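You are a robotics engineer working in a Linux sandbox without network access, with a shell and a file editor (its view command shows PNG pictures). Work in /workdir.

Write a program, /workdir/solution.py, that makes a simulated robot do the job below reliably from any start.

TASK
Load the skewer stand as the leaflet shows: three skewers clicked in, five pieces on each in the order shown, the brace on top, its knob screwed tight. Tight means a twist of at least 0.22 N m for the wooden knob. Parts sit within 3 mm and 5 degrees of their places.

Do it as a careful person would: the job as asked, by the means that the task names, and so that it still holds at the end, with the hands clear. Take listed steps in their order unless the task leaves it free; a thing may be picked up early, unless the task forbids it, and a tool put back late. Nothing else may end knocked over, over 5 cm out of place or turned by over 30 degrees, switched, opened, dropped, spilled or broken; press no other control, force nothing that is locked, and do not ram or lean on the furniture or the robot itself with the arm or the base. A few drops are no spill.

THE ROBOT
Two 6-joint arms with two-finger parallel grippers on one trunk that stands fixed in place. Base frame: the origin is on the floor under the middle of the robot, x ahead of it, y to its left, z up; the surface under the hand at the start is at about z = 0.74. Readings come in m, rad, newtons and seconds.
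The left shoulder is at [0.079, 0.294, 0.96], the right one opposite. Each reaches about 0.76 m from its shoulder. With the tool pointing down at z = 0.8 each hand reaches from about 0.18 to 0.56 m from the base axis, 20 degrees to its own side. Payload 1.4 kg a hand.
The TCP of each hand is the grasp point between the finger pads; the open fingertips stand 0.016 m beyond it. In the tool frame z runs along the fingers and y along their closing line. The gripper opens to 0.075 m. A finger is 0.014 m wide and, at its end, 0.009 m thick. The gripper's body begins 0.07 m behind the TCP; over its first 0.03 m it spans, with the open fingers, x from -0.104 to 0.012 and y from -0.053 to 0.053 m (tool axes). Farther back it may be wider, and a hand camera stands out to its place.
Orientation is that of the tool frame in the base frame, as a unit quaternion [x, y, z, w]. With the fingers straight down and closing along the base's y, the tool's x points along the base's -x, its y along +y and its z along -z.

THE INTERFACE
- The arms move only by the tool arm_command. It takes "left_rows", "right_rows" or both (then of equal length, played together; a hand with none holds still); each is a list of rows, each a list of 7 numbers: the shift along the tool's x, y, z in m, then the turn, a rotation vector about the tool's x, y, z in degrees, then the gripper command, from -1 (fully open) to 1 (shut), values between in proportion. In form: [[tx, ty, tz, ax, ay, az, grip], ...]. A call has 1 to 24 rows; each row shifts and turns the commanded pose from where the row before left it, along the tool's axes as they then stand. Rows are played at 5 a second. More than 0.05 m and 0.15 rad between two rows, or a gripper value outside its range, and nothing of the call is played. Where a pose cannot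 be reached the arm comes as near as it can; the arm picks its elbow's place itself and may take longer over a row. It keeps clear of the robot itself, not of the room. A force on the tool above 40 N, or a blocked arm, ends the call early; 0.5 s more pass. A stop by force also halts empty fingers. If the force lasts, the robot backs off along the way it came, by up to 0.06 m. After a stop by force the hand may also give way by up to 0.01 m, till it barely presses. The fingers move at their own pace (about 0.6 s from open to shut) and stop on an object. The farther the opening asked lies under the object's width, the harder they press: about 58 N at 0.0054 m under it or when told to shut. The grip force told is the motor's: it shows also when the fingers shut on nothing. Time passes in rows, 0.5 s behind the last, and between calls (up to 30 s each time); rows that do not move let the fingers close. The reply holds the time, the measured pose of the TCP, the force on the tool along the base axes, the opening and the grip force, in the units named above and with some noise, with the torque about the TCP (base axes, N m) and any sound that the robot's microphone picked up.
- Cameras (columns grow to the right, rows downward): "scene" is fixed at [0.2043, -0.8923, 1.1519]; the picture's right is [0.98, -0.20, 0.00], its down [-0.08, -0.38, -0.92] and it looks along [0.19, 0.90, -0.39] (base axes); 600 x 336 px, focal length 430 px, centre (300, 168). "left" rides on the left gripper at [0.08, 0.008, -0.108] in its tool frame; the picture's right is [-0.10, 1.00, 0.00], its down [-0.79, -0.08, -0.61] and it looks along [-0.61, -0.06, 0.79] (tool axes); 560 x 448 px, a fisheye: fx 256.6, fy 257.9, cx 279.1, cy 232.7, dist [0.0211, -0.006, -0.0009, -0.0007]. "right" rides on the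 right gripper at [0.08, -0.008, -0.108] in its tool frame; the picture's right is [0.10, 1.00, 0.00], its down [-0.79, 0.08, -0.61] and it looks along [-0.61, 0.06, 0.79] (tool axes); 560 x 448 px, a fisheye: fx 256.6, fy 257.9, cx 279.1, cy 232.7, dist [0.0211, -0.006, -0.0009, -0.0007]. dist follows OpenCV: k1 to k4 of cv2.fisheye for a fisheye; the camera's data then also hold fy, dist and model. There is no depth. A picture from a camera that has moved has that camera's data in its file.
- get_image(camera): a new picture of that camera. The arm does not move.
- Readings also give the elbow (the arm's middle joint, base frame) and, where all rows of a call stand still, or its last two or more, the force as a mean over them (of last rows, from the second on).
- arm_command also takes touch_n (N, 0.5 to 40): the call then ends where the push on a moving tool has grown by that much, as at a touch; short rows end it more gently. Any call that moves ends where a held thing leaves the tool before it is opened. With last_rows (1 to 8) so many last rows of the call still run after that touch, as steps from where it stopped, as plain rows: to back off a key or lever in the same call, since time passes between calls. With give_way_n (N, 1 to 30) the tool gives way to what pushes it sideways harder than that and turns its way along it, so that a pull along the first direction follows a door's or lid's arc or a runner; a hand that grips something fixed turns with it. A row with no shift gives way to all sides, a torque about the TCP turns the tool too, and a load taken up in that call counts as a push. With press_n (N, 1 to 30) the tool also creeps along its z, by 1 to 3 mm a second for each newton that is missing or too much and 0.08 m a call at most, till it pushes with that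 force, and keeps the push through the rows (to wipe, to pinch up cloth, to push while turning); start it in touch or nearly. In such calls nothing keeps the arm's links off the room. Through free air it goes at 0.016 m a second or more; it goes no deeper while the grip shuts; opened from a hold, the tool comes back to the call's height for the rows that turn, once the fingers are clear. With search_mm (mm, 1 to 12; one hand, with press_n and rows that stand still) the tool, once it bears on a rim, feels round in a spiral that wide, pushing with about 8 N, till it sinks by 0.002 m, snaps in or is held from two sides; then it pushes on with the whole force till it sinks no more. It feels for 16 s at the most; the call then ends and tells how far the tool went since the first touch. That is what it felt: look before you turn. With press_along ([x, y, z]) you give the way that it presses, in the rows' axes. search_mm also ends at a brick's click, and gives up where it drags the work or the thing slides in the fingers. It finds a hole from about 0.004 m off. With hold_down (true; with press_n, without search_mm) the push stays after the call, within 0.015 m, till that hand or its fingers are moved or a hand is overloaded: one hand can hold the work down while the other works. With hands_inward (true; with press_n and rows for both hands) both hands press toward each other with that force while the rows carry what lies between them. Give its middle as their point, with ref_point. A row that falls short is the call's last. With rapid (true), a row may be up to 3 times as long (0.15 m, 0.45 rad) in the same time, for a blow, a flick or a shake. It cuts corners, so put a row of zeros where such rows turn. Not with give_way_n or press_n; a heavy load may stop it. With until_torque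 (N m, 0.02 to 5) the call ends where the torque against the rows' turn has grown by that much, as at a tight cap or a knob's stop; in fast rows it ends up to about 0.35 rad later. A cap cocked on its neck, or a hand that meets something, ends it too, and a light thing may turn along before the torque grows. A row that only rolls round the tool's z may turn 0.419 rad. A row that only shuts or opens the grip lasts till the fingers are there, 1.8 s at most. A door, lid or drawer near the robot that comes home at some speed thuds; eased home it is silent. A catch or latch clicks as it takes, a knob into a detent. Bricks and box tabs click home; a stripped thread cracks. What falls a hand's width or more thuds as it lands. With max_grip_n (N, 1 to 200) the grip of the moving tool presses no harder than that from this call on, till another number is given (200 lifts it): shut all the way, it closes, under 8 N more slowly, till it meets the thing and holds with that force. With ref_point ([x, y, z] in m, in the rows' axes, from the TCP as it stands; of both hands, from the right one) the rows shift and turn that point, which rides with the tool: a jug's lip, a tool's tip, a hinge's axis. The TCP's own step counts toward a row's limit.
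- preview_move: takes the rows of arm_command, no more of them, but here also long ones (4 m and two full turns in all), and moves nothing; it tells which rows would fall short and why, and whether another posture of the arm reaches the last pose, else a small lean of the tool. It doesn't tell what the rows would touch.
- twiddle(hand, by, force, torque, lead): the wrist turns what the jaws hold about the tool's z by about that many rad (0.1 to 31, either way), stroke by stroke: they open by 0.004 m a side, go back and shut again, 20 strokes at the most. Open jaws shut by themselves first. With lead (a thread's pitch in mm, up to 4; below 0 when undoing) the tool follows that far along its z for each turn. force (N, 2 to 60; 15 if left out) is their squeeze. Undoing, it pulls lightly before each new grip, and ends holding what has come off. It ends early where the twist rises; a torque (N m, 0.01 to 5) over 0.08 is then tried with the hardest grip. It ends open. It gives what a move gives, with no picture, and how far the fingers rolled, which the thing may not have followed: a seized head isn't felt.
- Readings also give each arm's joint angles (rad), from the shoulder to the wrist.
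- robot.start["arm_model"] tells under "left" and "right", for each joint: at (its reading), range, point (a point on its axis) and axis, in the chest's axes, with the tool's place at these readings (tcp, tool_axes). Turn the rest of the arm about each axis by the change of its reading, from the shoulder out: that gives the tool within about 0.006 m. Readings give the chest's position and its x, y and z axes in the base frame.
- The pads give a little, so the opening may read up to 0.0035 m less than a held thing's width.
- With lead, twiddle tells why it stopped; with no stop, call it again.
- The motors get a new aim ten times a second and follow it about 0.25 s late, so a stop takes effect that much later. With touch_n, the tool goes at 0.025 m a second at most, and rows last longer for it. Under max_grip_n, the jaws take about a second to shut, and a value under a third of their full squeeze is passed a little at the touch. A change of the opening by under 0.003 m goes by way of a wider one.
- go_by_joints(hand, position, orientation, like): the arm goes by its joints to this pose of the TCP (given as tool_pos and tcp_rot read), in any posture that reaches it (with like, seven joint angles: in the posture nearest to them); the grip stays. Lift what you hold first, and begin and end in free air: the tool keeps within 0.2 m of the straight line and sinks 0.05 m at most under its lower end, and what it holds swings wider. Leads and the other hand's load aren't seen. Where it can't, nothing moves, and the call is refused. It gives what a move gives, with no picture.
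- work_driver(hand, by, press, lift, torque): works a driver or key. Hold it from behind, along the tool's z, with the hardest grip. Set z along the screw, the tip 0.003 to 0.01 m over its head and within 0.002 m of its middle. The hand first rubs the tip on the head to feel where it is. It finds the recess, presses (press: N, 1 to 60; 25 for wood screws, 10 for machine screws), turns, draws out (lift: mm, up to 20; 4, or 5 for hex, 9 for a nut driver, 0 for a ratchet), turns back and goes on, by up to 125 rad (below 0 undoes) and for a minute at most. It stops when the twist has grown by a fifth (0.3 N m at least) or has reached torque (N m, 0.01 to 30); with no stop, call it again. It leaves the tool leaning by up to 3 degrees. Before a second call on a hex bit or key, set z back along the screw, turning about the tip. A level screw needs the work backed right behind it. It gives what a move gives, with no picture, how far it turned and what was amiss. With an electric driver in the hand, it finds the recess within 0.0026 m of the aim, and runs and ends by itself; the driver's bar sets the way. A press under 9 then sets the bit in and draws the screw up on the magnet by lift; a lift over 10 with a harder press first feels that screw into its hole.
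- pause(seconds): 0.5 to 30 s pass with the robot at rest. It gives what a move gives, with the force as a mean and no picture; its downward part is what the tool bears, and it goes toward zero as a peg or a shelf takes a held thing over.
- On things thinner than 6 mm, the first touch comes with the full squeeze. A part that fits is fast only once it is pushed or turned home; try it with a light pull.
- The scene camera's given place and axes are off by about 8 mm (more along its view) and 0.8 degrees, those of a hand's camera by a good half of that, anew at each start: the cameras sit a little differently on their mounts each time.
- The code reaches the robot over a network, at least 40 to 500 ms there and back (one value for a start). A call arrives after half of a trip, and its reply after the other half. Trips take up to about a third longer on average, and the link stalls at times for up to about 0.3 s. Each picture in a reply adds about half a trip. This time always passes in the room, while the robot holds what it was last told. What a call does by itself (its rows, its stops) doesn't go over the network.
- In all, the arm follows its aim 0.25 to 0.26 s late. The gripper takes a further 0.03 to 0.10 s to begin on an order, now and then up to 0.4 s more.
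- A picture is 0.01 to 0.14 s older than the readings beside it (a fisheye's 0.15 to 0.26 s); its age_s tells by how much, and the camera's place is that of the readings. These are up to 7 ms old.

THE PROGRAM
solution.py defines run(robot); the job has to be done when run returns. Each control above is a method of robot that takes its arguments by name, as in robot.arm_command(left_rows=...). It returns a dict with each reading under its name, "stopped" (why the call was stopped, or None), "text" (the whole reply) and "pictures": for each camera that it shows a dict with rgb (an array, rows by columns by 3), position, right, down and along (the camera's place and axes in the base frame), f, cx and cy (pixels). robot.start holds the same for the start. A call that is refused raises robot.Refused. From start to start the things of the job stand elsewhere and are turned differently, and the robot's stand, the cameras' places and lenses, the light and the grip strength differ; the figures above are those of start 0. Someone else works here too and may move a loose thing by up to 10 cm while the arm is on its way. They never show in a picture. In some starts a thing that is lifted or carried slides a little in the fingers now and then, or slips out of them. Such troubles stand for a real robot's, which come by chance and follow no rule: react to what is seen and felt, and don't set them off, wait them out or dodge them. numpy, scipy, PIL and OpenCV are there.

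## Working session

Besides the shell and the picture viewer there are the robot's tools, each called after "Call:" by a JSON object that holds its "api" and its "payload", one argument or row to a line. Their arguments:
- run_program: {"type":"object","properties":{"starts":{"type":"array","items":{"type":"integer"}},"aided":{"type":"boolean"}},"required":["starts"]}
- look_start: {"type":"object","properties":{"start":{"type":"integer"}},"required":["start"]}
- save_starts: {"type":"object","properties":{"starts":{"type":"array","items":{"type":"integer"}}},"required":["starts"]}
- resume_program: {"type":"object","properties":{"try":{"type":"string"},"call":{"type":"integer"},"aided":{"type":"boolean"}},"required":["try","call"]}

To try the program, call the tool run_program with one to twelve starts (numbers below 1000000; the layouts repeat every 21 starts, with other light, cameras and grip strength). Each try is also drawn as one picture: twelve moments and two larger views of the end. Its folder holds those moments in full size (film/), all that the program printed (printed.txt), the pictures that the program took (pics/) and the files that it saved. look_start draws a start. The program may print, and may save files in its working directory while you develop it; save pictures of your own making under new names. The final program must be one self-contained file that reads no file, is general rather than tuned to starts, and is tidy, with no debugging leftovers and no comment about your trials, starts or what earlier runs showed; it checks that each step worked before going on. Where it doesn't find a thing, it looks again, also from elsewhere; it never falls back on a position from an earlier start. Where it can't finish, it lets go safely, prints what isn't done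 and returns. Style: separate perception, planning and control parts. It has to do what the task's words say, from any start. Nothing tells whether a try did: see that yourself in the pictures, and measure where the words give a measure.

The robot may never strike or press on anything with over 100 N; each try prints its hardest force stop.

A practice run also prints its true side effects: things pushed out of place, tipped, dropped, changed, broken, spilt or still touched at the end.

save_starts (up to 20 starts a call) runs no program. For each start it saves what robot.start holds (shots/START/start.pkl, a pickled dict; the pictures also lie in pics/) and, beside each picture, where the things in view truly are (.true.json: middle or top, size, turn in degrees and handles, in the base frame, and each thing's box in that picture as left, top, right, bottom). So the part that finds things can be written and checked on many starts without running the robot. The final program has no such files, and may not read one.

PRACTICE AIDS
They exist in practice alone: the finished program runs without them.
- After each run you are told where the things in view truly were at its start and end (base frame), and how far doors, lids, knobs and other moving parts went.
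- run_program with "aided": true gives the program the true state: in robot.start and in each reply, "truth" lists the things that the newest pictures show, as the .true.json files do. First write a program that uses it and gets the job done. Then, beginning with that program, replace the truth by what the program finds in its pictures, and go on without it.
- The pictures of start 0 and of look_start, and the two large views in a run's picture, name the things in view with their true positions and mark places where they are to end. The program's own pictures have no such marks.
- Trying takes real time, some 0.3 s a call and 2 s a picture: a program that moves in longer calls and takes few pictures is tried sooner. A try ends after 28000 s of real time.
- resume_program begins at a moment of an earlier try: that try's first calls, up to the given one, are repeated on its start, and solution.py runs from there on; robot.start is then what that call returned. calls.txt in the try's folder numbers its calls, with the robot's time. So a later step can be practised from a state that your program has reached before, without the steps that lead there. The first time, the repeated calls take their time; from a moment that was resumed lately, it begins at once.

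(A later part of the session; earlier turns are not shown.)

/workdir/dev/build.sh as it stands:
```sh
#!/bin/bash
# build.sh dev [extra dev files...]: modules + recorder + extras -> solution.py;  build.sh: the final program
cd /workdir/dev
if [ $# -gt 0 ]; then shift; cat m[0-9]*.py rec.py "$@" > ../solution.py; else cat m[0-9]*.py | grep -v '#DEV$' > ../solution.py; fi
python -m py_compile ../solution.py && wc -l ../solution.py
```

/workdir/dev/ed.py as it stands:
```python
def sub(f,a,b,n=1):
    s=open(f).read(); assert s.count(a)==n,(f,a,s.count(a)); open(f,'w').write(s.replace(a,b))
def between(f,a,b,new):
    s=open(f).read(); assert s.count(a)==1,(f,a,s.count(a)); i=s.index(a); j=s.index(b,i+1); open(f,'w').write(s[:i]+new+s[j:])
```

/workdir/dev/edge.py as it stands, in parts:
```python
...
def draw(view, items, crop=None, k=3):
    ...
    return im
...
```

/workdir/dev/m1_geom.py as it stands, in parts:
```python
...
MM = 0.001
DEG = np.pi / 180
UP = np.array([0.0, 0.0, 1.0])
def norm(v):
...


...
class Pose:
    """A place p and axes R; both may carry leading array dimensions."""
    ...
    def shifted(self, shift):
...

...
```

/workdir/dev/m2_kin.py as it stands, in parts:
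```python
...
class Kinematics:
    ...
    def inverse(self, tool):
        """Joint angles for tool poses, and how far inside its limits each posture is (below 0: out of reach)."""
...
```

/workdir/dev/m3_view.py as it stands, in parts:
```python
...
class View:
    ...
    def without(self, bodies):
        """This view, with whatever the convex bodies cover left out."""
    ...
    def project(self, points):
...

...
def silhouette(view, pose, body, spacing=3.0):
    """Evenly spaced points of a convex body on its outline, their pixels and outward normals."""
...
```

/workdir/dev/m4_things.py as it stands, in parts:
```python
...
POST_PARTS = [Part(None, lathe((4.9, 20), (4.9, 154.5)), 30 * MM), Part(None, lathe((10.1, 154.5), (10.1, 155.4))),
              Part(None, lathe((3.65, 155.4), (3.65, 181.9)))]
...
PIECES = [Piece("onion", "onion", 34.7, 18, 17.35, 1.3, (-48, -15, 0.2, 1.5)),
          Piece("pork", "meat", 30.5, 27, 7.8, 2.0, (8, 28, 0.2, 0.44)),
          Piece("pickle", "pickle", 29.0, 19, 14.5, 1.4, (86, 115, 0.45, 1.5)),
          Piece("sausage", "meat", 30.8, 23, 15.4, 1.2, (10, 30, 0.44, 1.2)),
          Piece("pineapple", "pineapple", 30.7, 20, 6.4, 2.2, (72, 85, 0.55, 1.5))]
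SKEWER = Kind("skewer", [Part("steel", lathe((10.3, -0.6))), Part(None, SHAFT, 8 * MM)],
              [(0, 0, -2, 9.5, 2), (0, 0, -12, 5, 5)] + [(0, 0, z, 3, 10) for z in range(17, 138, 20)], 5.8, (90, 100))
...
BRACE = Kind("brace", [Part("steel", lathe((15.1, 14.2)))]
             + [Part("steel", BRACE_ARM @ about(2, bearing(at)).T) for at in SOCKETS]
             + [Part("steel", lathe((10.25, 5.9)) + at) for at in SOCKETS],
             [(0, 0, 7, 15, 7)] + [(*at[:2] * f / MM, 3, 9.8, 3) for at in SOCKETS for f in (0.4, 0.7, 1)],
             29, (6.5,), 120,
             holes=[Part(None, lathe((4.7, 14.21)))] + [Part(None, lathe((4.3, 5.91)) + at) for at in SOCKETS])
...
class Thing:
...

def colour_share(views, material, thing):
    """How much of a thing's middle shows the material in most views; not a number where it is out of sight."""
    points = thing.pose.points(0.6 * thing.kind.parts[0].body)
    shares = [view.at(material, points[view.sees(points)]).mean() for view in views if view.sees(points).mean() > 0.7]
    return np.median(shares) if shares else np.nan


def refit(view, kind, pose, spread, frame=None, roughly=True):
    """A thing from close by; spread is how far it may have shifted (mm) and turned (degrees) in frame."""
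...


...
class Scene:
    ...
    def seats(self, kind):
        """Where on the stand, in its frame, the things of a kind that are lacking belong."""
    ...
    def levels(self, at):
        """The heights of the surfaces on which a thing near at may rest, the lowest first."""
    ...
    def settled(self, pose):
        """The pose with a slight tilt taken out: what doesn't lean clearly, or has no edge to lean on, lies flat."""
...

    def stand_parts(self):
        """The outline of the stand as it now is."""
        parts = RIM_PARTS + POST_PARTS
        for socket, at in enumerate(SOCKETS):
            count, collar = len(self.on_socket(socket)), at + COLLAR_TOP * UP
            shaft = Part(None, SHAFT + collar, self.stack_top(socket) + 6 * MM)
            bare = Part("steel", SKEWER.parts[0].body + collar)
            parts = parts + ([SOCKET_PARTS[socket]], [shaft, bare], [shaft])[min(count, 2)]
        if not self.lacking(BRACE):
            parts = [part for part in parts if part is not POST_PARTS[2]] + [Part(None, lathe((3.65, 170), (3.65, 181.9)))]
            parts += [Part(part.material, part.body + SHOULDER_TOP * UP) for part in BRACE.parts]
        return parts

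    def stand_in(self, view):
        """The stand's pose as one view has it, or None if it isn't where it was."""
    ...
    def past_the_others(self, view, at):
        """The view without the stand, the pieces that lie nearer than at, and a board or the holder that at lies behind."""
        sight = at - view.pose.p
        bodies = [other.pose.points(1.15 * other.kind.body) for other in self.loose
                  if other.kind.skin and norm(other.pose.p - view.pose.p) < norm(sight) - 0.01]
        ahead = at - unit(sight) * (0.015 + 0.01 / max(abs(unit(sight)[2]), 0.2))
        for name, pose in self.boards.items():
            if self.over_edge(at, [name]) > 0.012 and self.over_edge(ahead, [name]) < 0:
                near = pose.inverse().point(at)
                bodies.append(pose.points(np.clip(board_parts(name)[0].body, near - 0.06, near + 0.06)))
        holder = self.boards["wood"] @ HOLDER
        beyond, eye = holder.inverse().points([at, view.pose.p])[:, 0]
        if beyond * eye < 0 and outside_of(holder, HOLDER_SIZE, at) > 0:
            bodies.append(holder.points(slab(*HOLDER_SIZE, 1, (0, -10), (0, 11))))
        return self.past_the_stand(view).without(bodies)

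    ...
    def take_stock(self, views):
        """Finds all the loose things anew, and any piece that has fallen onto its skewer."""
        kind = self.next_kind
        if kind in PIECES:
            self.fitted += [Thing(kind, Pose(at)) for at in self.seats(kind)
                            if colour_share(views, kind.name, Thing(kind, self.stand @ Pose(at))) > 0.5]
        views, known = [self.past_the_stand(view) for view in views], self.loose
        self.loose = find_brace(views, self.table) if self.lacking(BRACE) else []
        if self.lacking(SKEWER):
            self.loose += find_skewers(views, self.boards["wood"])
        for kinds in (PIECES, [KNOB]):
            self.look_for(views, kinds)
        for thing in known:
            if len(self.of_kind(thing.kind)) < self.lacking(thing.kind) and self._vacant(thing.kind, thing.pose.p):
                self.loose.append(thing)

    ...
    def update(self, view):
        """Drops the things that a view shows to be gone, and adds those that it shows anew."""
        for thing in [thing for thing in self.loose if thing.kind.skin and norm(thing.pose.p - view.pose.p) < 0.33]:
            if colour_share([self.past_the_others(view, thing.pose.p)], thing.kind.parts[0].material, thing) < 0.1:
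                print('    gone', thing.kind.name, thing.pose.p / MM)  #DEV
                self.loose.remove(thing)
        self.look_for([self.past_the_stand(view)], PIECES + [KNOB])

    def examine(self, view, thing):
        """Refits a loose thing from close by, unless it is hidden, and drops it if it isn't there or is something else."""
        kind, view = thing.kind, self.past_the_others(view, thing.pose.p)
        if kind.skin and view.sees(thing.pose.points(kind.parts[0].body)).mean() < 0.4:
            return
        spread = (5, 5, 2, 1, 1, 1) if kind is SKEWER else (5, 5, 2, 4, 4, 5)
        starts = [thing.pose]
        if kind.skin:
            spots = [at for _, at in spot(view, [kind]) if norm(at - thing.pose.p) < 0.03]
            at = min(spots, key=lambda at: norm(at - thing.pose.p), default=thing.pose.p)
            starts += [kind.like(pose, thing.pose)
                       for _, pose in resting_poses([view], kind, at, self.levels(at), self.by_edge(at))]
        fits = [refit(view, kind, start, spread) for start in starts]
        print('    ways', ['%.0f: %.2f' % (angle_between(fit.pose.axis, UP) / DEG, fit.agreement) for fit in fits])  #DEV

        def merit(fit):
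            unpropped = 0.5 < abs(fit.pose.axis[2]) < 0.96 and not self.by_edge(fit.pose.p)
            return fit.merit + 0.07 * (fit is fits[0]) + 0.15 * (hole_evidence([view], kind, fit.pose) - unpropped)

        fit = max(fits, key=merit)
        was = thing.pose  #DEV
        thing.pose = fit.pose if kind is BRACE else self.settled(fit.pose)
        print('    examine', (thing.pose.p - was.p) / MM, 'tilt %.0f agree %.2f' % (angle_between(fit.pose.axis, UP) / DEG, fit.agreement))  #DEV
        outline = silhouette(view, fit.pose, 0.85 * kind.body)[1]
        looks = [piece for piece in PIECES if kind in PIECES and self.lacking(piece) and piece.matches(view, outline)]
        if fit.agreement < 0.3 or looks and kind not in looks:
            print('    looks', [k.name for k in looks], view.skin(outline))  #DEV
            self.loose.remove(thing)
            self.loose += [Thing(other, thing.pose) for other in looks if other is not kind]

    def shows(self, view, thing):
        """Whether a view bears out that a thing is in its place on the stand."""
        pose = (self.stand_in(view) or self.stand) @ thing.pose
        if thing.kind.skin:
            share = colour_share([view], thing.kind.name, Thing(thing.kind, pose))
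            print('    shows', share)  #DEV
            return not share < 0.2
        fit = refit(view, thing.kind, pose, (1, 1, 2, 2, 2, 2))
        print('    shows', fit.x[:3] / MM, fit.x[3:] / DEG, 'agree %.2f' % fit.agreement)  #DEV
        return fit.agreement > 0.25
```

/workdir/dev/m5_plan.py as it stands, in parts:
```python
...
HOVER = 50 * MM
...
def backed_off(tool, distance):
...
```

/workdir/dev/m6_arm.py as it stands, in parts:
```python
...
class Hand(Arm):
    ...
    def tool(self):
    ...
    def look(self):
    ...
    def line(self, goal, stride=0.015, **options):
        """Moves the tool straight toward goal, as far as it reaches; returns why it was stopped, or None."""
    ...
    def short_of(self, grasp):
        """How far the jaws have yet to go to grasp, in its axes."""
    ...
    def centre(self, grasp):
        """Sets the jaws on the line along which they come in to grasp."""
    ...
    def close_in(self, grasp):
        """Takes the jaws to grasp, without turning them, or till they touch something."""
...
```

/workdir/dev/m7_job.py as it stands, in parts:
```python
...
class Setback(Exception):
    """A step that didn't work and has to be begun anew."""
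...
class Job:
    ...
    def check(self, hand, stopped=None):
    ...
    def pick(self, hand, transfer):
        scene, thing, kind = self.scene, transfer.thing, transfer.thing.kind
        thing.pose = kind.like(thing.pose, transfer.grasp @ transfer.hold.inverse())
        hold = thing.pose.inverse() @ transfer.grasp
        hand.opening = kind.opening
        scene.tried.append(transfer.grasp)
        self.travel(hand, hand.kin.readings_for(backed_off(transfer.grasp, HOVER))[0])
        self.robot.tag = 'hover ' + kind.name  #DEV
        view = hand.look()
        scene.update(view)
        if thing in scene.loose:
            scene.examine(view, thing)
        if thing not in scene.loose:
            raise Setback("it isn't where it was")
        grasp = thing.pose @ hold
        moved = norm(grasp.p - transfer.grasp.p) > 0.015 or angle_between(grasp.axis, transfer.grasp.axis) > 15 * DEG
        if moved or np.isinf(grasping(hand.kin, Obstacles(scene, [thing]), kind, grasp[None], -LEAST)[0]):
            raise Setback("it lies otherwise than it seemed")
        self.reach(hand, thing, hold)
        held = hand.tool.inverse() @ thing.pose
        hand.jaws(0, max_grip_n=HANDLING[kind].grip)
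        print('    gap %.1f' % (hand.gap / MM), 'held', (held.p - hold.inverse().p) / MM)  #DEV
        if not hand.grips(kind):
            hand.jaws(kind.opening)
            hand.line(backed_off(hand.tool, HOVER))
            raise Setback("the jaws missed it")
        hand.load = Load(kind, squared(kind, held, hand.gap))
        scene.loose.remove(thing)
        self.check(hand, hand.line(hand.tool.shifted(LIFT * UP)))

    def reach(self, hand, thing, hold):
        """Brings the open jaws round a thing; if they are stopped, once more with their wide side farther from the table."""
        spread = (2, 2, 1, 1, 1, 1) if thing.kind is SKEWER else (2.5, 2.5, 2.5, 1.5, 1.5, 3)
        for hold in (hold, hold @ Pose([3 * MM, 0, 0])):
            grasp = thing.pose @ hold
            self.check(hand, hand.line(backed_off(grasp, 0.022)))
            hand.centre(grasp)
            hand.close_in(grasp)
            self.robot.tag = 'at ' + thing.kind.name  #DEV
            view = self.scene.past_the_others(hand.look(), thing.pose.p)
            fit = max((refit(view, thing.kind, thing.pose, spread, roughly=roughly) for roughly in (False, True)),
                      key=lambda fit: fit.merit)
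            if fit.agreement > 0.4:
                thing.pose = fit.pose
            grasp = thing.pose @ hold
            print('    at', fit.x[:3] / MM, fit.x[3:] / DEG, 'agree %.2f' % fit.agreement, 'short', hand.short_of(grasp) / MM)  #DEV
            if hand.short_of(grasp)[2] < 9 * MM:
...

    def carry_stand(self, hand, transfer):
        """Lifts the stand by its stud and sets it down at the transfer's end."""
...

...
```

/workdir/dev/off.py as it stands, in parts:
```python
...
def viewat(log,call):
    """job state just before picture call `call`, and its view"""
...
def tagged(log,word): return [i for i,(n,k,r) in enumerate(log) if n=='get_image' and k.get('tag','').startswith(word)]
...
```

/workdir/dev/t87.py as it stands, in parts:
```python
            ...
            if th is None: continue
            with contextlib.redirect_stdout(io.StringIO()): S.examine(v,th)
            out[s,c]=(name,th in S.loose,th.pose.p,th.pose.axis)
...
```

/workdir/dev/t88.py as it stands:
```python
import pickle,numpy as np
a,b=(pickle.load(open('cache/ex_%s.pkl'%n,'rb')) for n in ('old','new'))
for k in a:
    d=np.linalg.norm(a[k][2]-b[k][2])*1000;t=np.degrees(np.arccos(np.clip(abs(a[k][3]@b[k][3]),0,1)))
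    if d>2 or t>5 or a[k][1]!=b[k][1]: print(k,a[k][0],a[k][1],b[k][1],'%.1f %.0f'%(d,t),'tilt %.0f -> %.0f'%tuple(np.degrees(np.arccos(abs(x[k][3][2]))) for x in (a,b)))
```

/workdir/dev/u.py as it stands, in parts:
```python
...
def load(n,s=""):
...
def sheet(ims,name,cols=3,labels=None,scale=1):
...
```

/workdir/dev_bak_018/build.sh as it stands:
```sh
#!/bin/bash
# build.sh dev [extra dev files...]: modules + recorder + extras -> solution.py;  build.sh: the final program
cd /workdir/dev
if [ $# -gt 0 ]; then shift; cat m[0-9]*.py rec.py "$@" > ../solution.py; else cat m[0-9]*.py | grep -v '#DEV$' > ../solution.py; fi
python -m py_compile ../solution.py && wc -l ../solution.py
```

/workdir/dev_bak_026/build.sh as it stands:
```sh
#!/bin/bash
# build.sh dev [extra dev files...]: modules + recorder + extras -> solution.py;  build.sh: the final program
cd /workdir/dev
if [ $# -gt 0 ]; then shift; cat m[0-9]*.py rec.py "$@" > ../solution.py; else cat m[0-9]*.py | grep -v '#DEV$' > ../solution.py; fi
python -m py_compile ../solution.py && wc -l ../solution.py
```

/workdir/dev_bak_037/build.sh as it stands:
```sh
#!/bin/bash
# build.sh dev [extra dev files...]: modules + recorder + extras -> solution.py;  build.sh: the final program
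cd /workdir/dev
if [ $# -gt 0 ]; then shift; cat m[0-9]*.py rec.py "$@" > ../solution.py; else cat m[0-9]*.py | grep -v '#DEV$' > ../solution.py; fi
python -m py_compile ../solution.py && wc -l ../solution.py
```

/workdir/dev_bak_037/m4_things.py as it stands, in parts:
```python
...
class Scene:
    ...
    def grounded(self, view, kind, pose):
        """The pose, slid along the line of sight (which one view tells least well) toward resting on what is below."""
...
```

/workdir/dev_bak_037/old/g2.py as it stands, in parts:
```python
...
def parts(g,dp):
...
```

View /workdir/runs/039_start229/film.png

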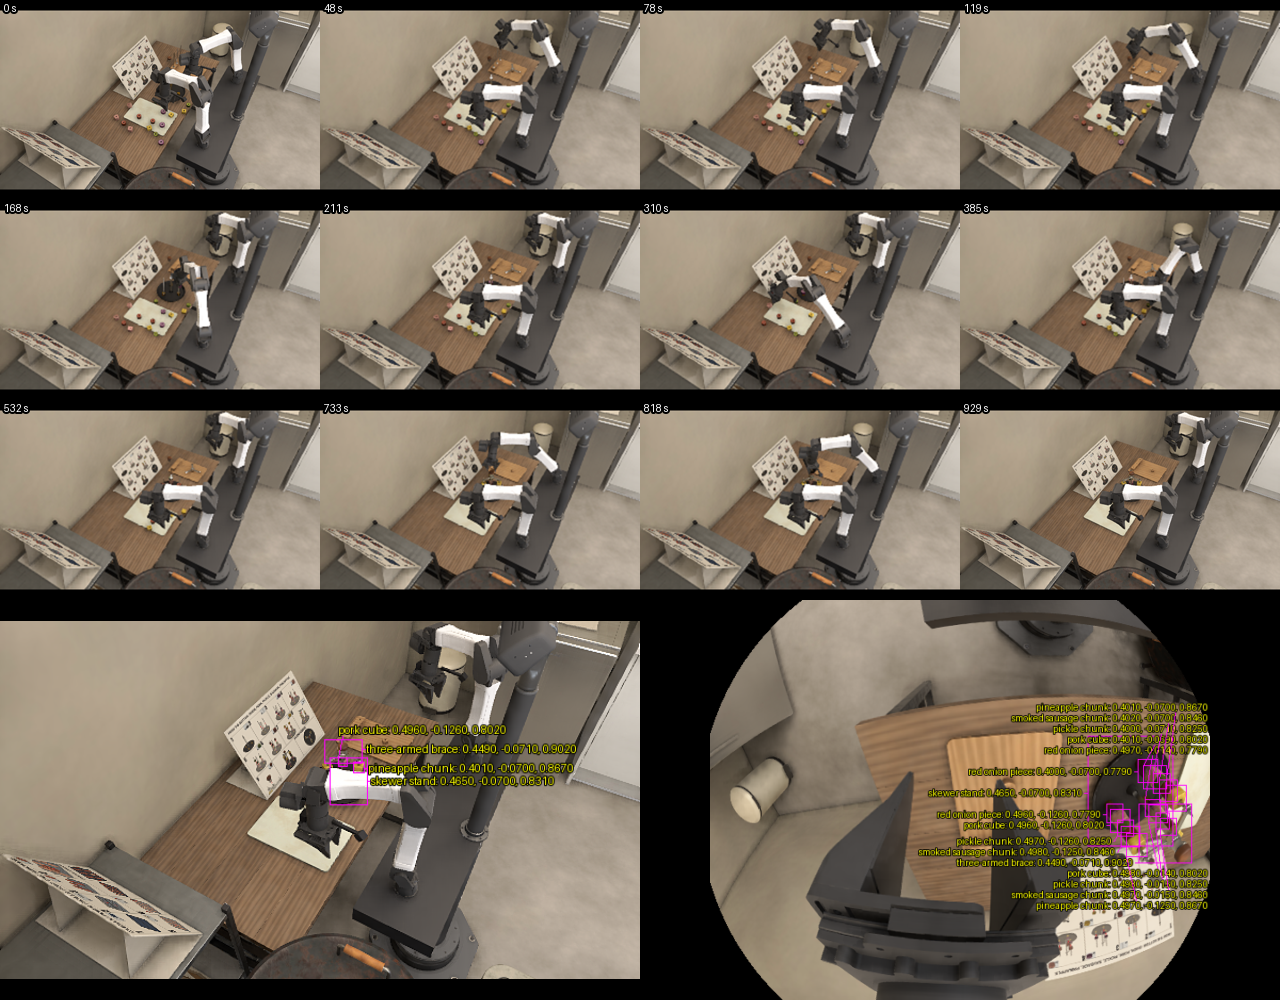

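```bash
cd /workdir/dev; sed -n '196,212p' ../runs/039_start229/printed.txt | grep -v "aim\|new " | cut -c1-140; sed -n '100,118p' ../runs/039_start210/printed.txt | grep -v "aim\|new " | cut -c1-140; grep -n "^search" ../runs/039_start2{29,10}/printed.txt | cut -c1-170; cat > _a.py <<'EOF'
from off import *
import io,contextlib
ims=[];lab=[]
for s,word in ((229,'done pork'),(210,'done onion')):
    L=load(39,s)
    for c in tagged(L,word):
        job,h,v=viewat(L,c);S=job.scene;th=S.fitted[-1]
        with contextlib.redirect_stdout(io.StringIO()): pose=(S.stand_in(v) or S.stand)@th.pose
        ims.append(draw(v,[(silhouette(v,pose,th.kind.body)[1],(0,255,255))],(*v.project(pose.p+0.03*UP),65),2));lab.append('%d %d %.2f'%(s,c,colour_share([v],th.kind.name,Thing(th.kind,pose))))
sheet(ims,'a',6,lab)
EOF
python3 _a.py
```

```text
    stand [1.11 1.89 0.56] [-0.17 -0.02 -0.39] agree 0.70
    miss [ 3.03 -1.29] height 6.3 lean 4.8
    dipped 7.6 off [-0.31  1.4 ] F [-0.1  0.4 -0.2]
    lowered 96.3 of 95.0 off [-0.18  0.68] F [ 0.4 -0.5  0.4] gap 30.1
    stand [ 1.4  -1.26  2.24] [-0.22 -0.12  0.1 ] agree 0.76
    shows 0.1950078
Setback with the pork: it didn't stay in its place
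    follow stand [-0.69  0.24  0.  ] [0.57, 0.41, 0.42, 0.43, 0.49, 0.57, 0.48, 0.43, 0.4, 0.42, 0.41]
    in hand [ 0.67 -0.11  0.32] [-0.54 -0.95 -2.97] agree 0.81
    stand [ 3.09 -2.2   1.63] [-0.24 -0.86  0.06] agree 0.76
    miss [4.03 0.09] height 19.4 lean 0.9
    in hand [ 0.77 -0.02  0.11] [-0.82 -0.73 -1.77] agree 0.78
    stand [ 4.26 -2.33  2.  ] [-0.15 -0.85 -0.16] agree 0.75
    miss [0.79 0.33] height 6.7 lean 0.2
    dipped 2.7 off [-0.49 -0.19] F [ 0.6 -0.2  0.3]
    lowered 82.8 of 86.0 off [0.7  1.08] F [0.6 0.4 0.8] gap 34.0
    stand [ 3.21 -0.1   1.62] [-0.15 -0.91  0.14] agree 0.72
    shows 0.0
Setback with the onion: it didn't stay in its place
    follow stand [-0.98 -0.36  0.  ] [0.47, 0.29, 0.3, 0.33, 0.39, 0.47, 0.39, 0.32, 0.31, 0.3, 0.3]
../runs/039_start229/printed.txt:217:search 248 12 {'skewer': 0, 'onion': 0, 'pork': 0, 'pickle': 3, 'sausage': 3, 'pineapple': 3, 'brace': 1, 'knob': 1}
../runs/039_start210/printed.txt:129:search 147 12 {'skewer': 0, 'onion': 2, 'pork': 3, 'pickle': 3, 'sausage': 3, 'pineapple': 3, 'brace': 1, 'knob': 1}
```

View /workdir/v/a.png

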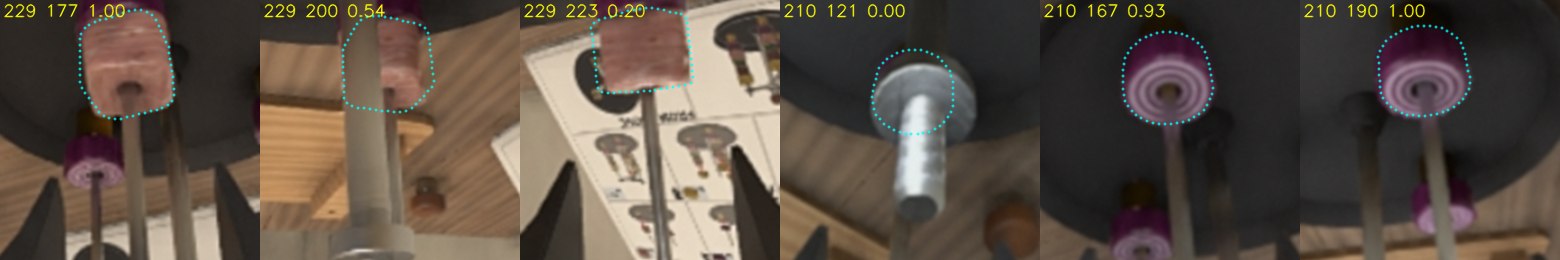

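```bash
cd /workdir/dev; cat > _e.py <<'EOF'
from ed import *
sub('m4_things.py','''def colour_share(views, material, thing):
    """How much of a thing's middle shows the material in most views; not a number where it is out of sight."""
    points = thing.pose.points(0.6 * thing.kind.parts[0].body)
''','''def colour_share(views, thing):
    """How much of a thing's middle shows its material in most views; not a number where it is out of sight."""
    material, points = thing.kind.parts[0].material, thing.pose.points(0.6 * thing.kind.parts[0].body)
''')
sub('m4_things.py','''            self.fitted += [Thing(kind, Pose(at)) for at in self.seats(kind)
                            if colour_share(views, kind.name, Thing(kind, self.stand @ Pose(at))) > 0.5]''','''            self.fitted += [Thing(kind, Pose(at)) for at in self.seats(kind)
                            if colour_share(views, Thing(kind, self.stand @ Pose(at))) > 0.5]''')
sub('m4_things.py','thing.pose.p)], thing.kind.parts[0].material, thing)','thing.pose.p)], thing)')
sub('m4_things.py','''        pose = (self.stand_in(view) or self.stand) @ thing.pose
        if thing.kind.skin:
            share = colour_share([view], thing.kind.name, Thing(thing.kind, pose))
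''','''        stand = self.stand_in(view) or self.stand
        pose = stand @ thing.pose
        if thing.kind.skin:
            nearer = thing.kind in PIECES and (view.pose.p - pose.p) @ (stand.p - pose.p)[None].T * [1] > 0
            share = colour_share([view.without([stand.points(part.body) for part in POST_PARTS] * bool(nearer))], Thing(thing.kind, pose))
''')
between('m4_things.py','            nearer = thing.kind in PIECES','            print(\'    shows\', share)','''            behind = thing.kind in PIECES and (view.pose.p - pose.p)[:2] @ (stand.p - pose.p)[:2] > 0
            post = [stand.points(part.body) for part in POST_PARTS] if behind else []
            share = colour_share([view.without(post)], Thing(thing.kind, pose))
''')
EOF
python3 _e.py; grep -n "colour_share" m*.py | cut -c1-170; sed -n '240,256p' ../runs/039_start223/printed.txt | grep -v "aim" | cut -c1-140;  sed -n '264,271p;300,312p' ../runs/039_start219/printed.txt | grep -v "aim" | cut -c1-140; cat x_drop.py; cat ../runs/019_start7/printed.txt | tail -20 | cut -c1-200
```

```text
m4_things.py:410:def colour_share(views, thing):
m4_things.py:595:                            if colour_share(views, Thing(kind, self.stand @ Pose(at))) > 0.5]
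m4_things.py:628:            if colour_share([self.past_the_others(view, thing.pose.p)], thing) < 0.1:
m4_things.py:670:            share = colour_share([view.without(post)], Thing(thing.kind, pose))
    > 253 stopped in row 4 (left hand): the force on the tool changed by as much as was asked; the commanded pose now li
    lowered 6.5 of 57.0 off [ 0.56 -0.94] F [-0.8  1.4 -0.2] gap 28.2
    lowered 55.0 of 57.0 off [1.06 0.16] F [0.  0.1 0.3] gap 28.2
    stand [ 1.97 -1.26  1.92] [-0.44 -0.13  0.31] agree 0.70
    shows 0.46847135
[257 461s] pickle left [196.21 246.05 749.03] to [ 297.72 -117.71  840.  ] cost 4.52 tilt 10 hold -10
    ways ['11: 0.73', '7: 0.64', '9: 0.55', '78: 0.42']
    examine [ 1.98 -1.43 -3.47] tilt 11 agree 0.73
Setback with the pickle: it lies otherwise than it seemed
[259 470s] pickle left [198.19 244.62 745.57] to [ 297.72 -117.71  840.  ] cost 5.36 tilt 11 hold -20
    ways ['8: 0.58', '9: 0.60', '8: 0.45', '84: 0.48']
    examine [ 1.73  1.05 -3.59] tilt 8 agree 0.58
Setback with the pickle: it lies otherwise than it seemed
[261 475s] pineapple left [255.86 206.83 760.44] to [275.63  85.63 760.  ] cost 0.13 tilt 10 hold -10
    ways ['1: 0.92', '1: 0.92']
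    examine [-0.28 -0.58  1.59] tilt 1 agree 0.92
    at [ 0.91  0.09 -1.04] [ 0.09 -0.34 -0.33] agree 0.83 short [-0.86 -0.48  1.47]
    stand [-0.28  0.28  0.2 ] [0.19 0.25 0.14] agree 0.67
    shows 0.90615153
[275 471s] pickle right [313.26 280.89 754.69] to [ 493.7  -129.64  840.  ] cost 0.70 tilt 48 hold 25
    new pickle [329.88 325.38 753.61] tilt 24 score 0.92 1
    ways ['26: 0.64', '102: 0.77', '33: 0.85', '9: 0.40']
    examine [0.96 7.25 7.41] tilt 33 agree 0.85
Setback with the pickle: it lies otherwise than it seemed
[277 479s] pickle left [567.58 249.94 760.34] to [495.11 -18.8  840.  ] cost 0.91 tilt 32 hold 32
    miss [ 0.63 -0.76] height 7.8 lean 2.9
    dipped 5.1 off [-0.51  0.61] F [-0.8  0.2 -0.2]
    lowered 85.6 of 87.0 off [ 0.35 -0.86] F [-0.7 -0.4  0.5] gap 28.4
    stand [ 1.24 -1.57  3.68] [-0.33  0.02  0.07] agree 0.79
    shows 0.9738399
[314 554s] pickle right [314.22 288.15 762.1 ] to [ 493.7  -129.64  840.  ] cost 1.25 tilt 41 hold 38
    ways ['33: 0.82', '90: 0.74', '32: 0.80', '2: 0.47']
    examine [-3.2  -1.52 -0.4 ] tilt 33 agree 0.82
    at [ 1.62 -0.94  0.97] [0.62 1.83 0.77] agree 0.68 short [5.11 4.19 2.83]
    at [-0.42 -1.3   0.08] [-0.39  0.37 -1.53] agree 0.57 short [3.58 3.66 5.09]
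Setback with the pickle: the jaws don't get round it
[345 604s] pickle right [312.22 284.39 762.74] to [ 493.7  -129.64  840.  ] cost 2.13 tilt 40 hold 38
def main(robot):
    job=resumed(robot,'018_start7',24);S=job.scene
    for k,where in enumerate(([0.50,-0.30,0.86],[0.47,-0.07,0.80],[0.40,-0.25,0.90])):
        tr=next_transfer(job.kins,S,SKEWER);h=job.hands[tr.side];job.pick(h,tr)
        p=h.tool@h.load.pose
        if k==0: h.line(h.tool.shifted(np.array([-0.02,0.02,0.03])))
        else: job.travel(h,h.kin.readings_for(Pose(where,p.R)@h.load.pose.inverse())[0])
        h.load=None;h.jaws(0.02);robot.pause(seconds=2);robot.tag='dropped';h.look()
    job.search()
    gap 5.1 held [ 2.07  0.72 -0.48]
    > 57 heard: thud
    follow stand [-0.9  -0.27  0.  ] [0.67, 0.56, 0.57, 0.59, 0.67, 0.67, 0.67, 0.58, 0.56, 0.56, 0.56]
    new onion [581.92 168.72 757.94] tilt 0 score 1.06
    new onion [263.14  59.22 749.42] tilt 0 score 0.95
    new sausage [317.32 186.86 762.48] tilt 0 score 0.90
    new pickle [532.14  32.22 753.36] tilt 18 score 0.90
    new sausage [ 579.16 -158.28  752.36] tilt 0 score 0.87
    new pork [490.36 103.39 761.65] tilt 0 score 0.98
    new pineapple [593.47   4.75 749.24] tilt 0 score 1.08
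    new onion [550.83 291.51 748.29] tilt 0 score 0.97
    new pork [520.33 227.74 762.76] tilt 0 score 1.00
    new pineapple [466.56 305.45 749.77] tilt 0 score 0.96
    new pineapple [654.42 202.53 748.73] tilt 0 score 1.01
    new pickle [358.28 276.44 750.21] tilt 0 score 0.91
    new sausage [672.44 131.81 751.09] tilt 0 score 0.72
    new pork [588.95  74.17 762.79] tilt 0 score 0.98
    new pickle [260.87 289.45 749.42] tilt 0 score 0.88
    new knob [ 456.36 -269.95  767.41] tilt 0 score 0.82
search 85 12 {'skewer': 0, 'onion': 3, 'pork': 3, 'pickle': 3, 'sausage': 3, 'pineapple': 3, 'brace': 1, 'knob': 1}
```

```bash
cd /workdir/dev; cat > _e.py <<'EOF'
from ed import *
sub('m4_things.py','''    def stand_parts(self):''','''    def grounded(self, kind, pose):
        """The pose moved onto what is below if it is nearly there, for an arm's errors make things seem too high or low."""
        gap = min((pose.points(kind.body)[:, 2].min() - level for level in self.levels(pose.p)), key=abs)
        return pose.shifted(-gap * UP) if kind.skin and abs(gap) < 0.009 else pose

    def stand_parts(self):''')
sub('m4_things.py','''        """Refits a loose thing from close by, unless it is hidden, and drops it if it isn't there or is something else."""''',
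'''        """Refits a loose thing from close by, unless it is hidden, and drops it if it isn't there or is something else.

        Returns its pose as this view has it.
        """''')
sub('m4_things.py','''.mean() < 0.4:
            return
''','''.mean() < 0.4:
            return thing.pose
''')
sub('m4_things.py','''        thing.pose = fit.pose if kind is BRACE else self.settled(fit.pose)
''','''        seen = fit.pose if kind is BRACE else self.settled(fit.pose)
        thing.pose = self.grounded(kind, seen)
''')
sub('m4_things.py','''for other in looks if other is not kind]
''','''for other in looks if other is not kind]
        return seen
''')
sub('m7_job.py','''        if thing in scene.loose:
            scene.examine(view, thing)
''','''        seen = thing in scene.loose and scene.examine(view, thing)
''')
sub('m7_job.py','''        self.reach(hand, thing, hold)
        held = hand.tool.inverse() @ thing.pose
''','''        seen = self.reach(hand, kind, seen, hold)
        held = hand.tool.inverse() @ seen
''')
between('m7_job.py','    def reach(self','    def carry_stand','''    def reach(self, hand, kind, pose, hold):
        """Brings the open jaws round a thing near pose, and returns its pose as seen from there.

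        If they are stopped, it tries once more with their wide side farther from the table.
        """
        spread = (2, 2, 1, 1, 1, 1) if kind is SKEWER else (2.5, 2.5, 2.5, 1.5, 1.5, 3)
        for hold in (hold, hold @ Pose([3 * MM, 0, 0])):
            grasp = pose @ hold
            self.check(hand, hand.line(backed_off(grasp, 0.022)))
            hand.centre(grasp)
            hand.close_in(grasp)
            self.robot.tag = 'at ' + kind.name  #DEV
            view = self.scene.past_the_others(hand.look(), pose.p)
            fit = max((refit(view, kind, pose, spread, roughly=roughly) for roughly in (False, True)), key=lambda fit: fit.merit)
            pose = fit.pose if fit.agreement > 0.4 else pose
            grasp = pose @ hold
            print('    at', fit.x[:3] / MM, fit.x[3:] / DEG, 'agree %.2f' % fit.agreement, 'short', hand.short_of(grasp) / MM)  #DEV
            if hand.short_of(grasp)[2] < 9 * MM:
                hand.centre(grasp)
                if abs(hand.short_of(grasp)[2]) > 3 * MM:
                    hand.close_in(grasp)
                    hand.centre(grasp)
                if np.all(abs(hand.short_of(grasp)) < np.array([4, 6, 6]) * MM):
                    return pose
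        hand.line(backed_off(hand.tool, HOVER))
        raise Setback("the jaws don't get round it")

''')
sub('m4_things.py','''                  if other.kind.skin and norm(other.pose.p - view.pose.p) < norm(sight) - 0.01]''','''                  if other.kind.skin and norm(other.pose.p - view.pose.p) < norm(sight) - 0.01 and norm(other.pose.p - at) > 0.015]''')
EOF
python3 _e.py; cat > _a.py <<'EOF'
from off import *
L=load(19,7);cs=[i for i,(n,k,r) in enumerate(L) if n=='get_image'][-12:];print(cs)
ims=[L[c][2]['pictures'][L[c][1]['camera']]['rgb'][:340] for c in cs]
sheet([ims[i] for i in (0,4,5,6,7,8,9,10,11)],'a',3,[str(cs[i]) for i in (0,4,5,6,7,8,9,10,11)])
EOF
python3 _a.py
```

```text
[62, 64, 66, 68, 70, 72, 75, 77, 79, 81, 83, 85]
```

View /workdir/v/a.png

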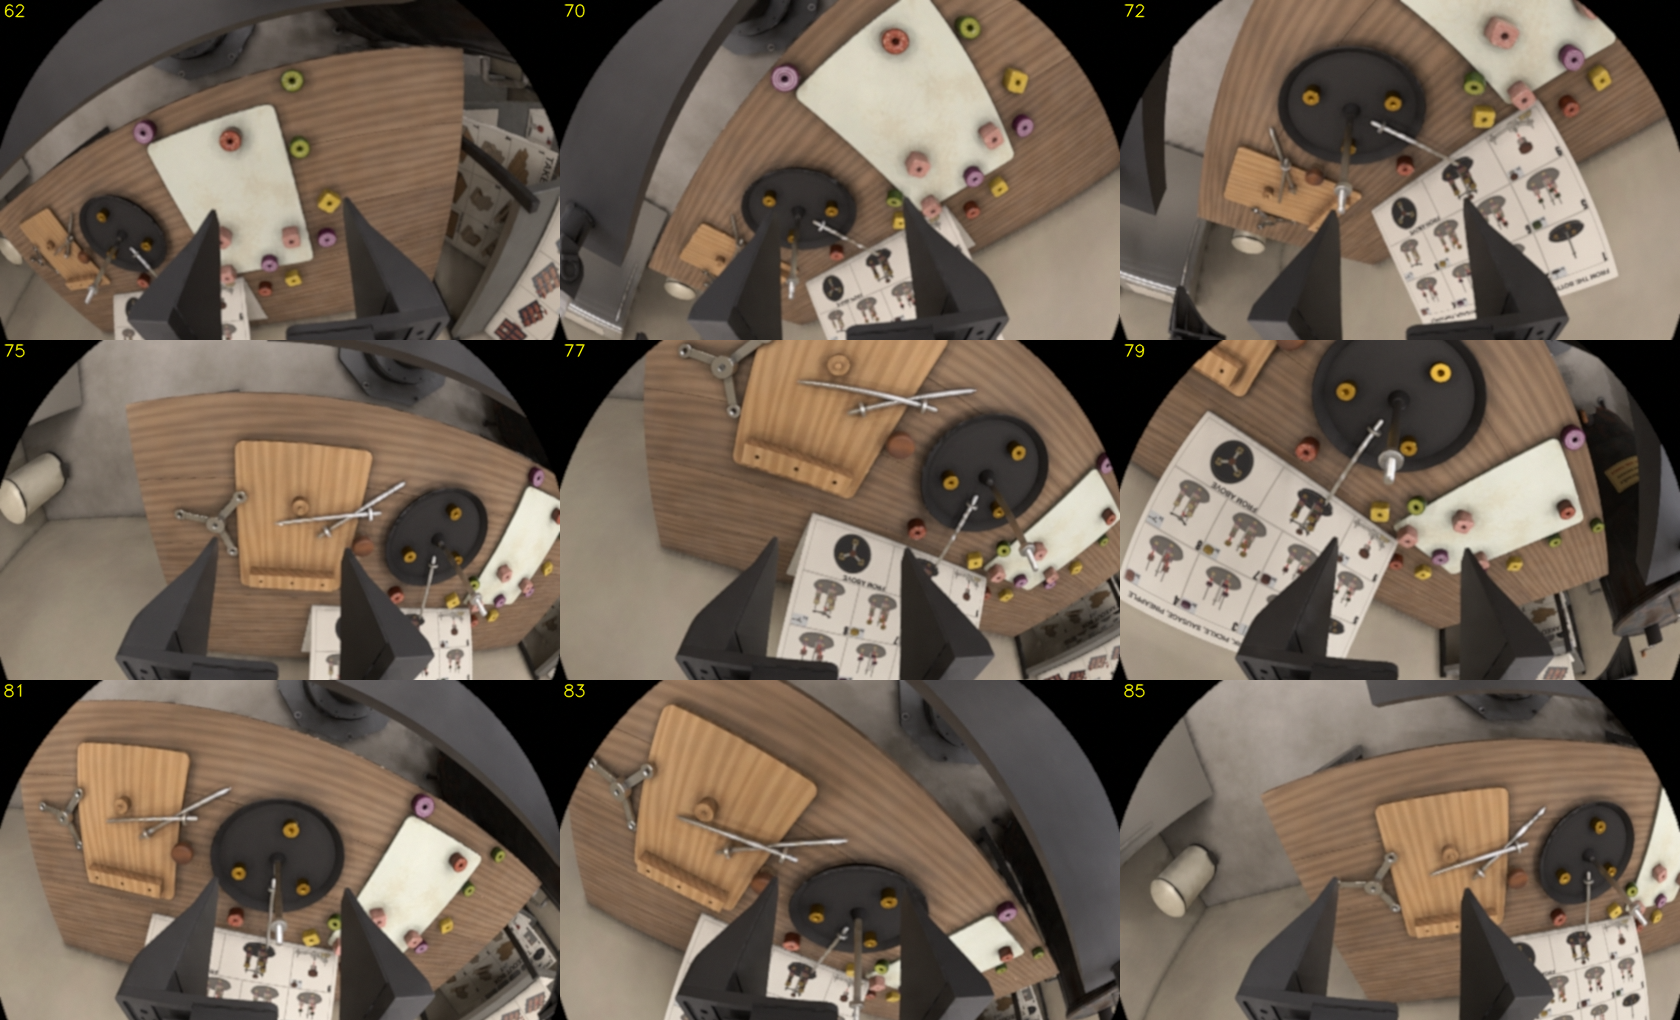

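```bash
cd /workdir/dev; sed -i 's/S.examine(v,th)/S.examine(v,th)/' t87.py; python3 t87.py new && python3 t88.py | tail -5
./build.sh dev; rm -rf ../runs/037_start22[2678]/pics ../runs/039*/pics; df -h /workdir | tail -1
```

```text
127
(229, 122) onion True True 4.5 0 tilt 0 -> 0
(229, 202) pork True True 3.6 0 tilt 23 -> 23
(229, 332) sausage True True 6.6 0 tilt nan -> nan
(229, 352) pineapple True True 3.0 0 tilt 0 -> 0
(229, 372) pineapple True True 2.0 0 tilt 0 -> 0
2421 ../solution.py
/dev/vda        252G  3.9G   78G   5% /
/workdir/dev/t88.py:5: RuntimeWarning: invalid value encountered in arccos
  if d>2 or t>5 or a[k][1]!=b[k][1]: print(k,a[k][0],a[k][1],b[k][1],'%.1f %.0f'%(d,t),'tilt %.0f -> %.0f'%tuple(np.degrees(np.arccos(abs(x[k][3][2]))) for x in (a,b)))
```

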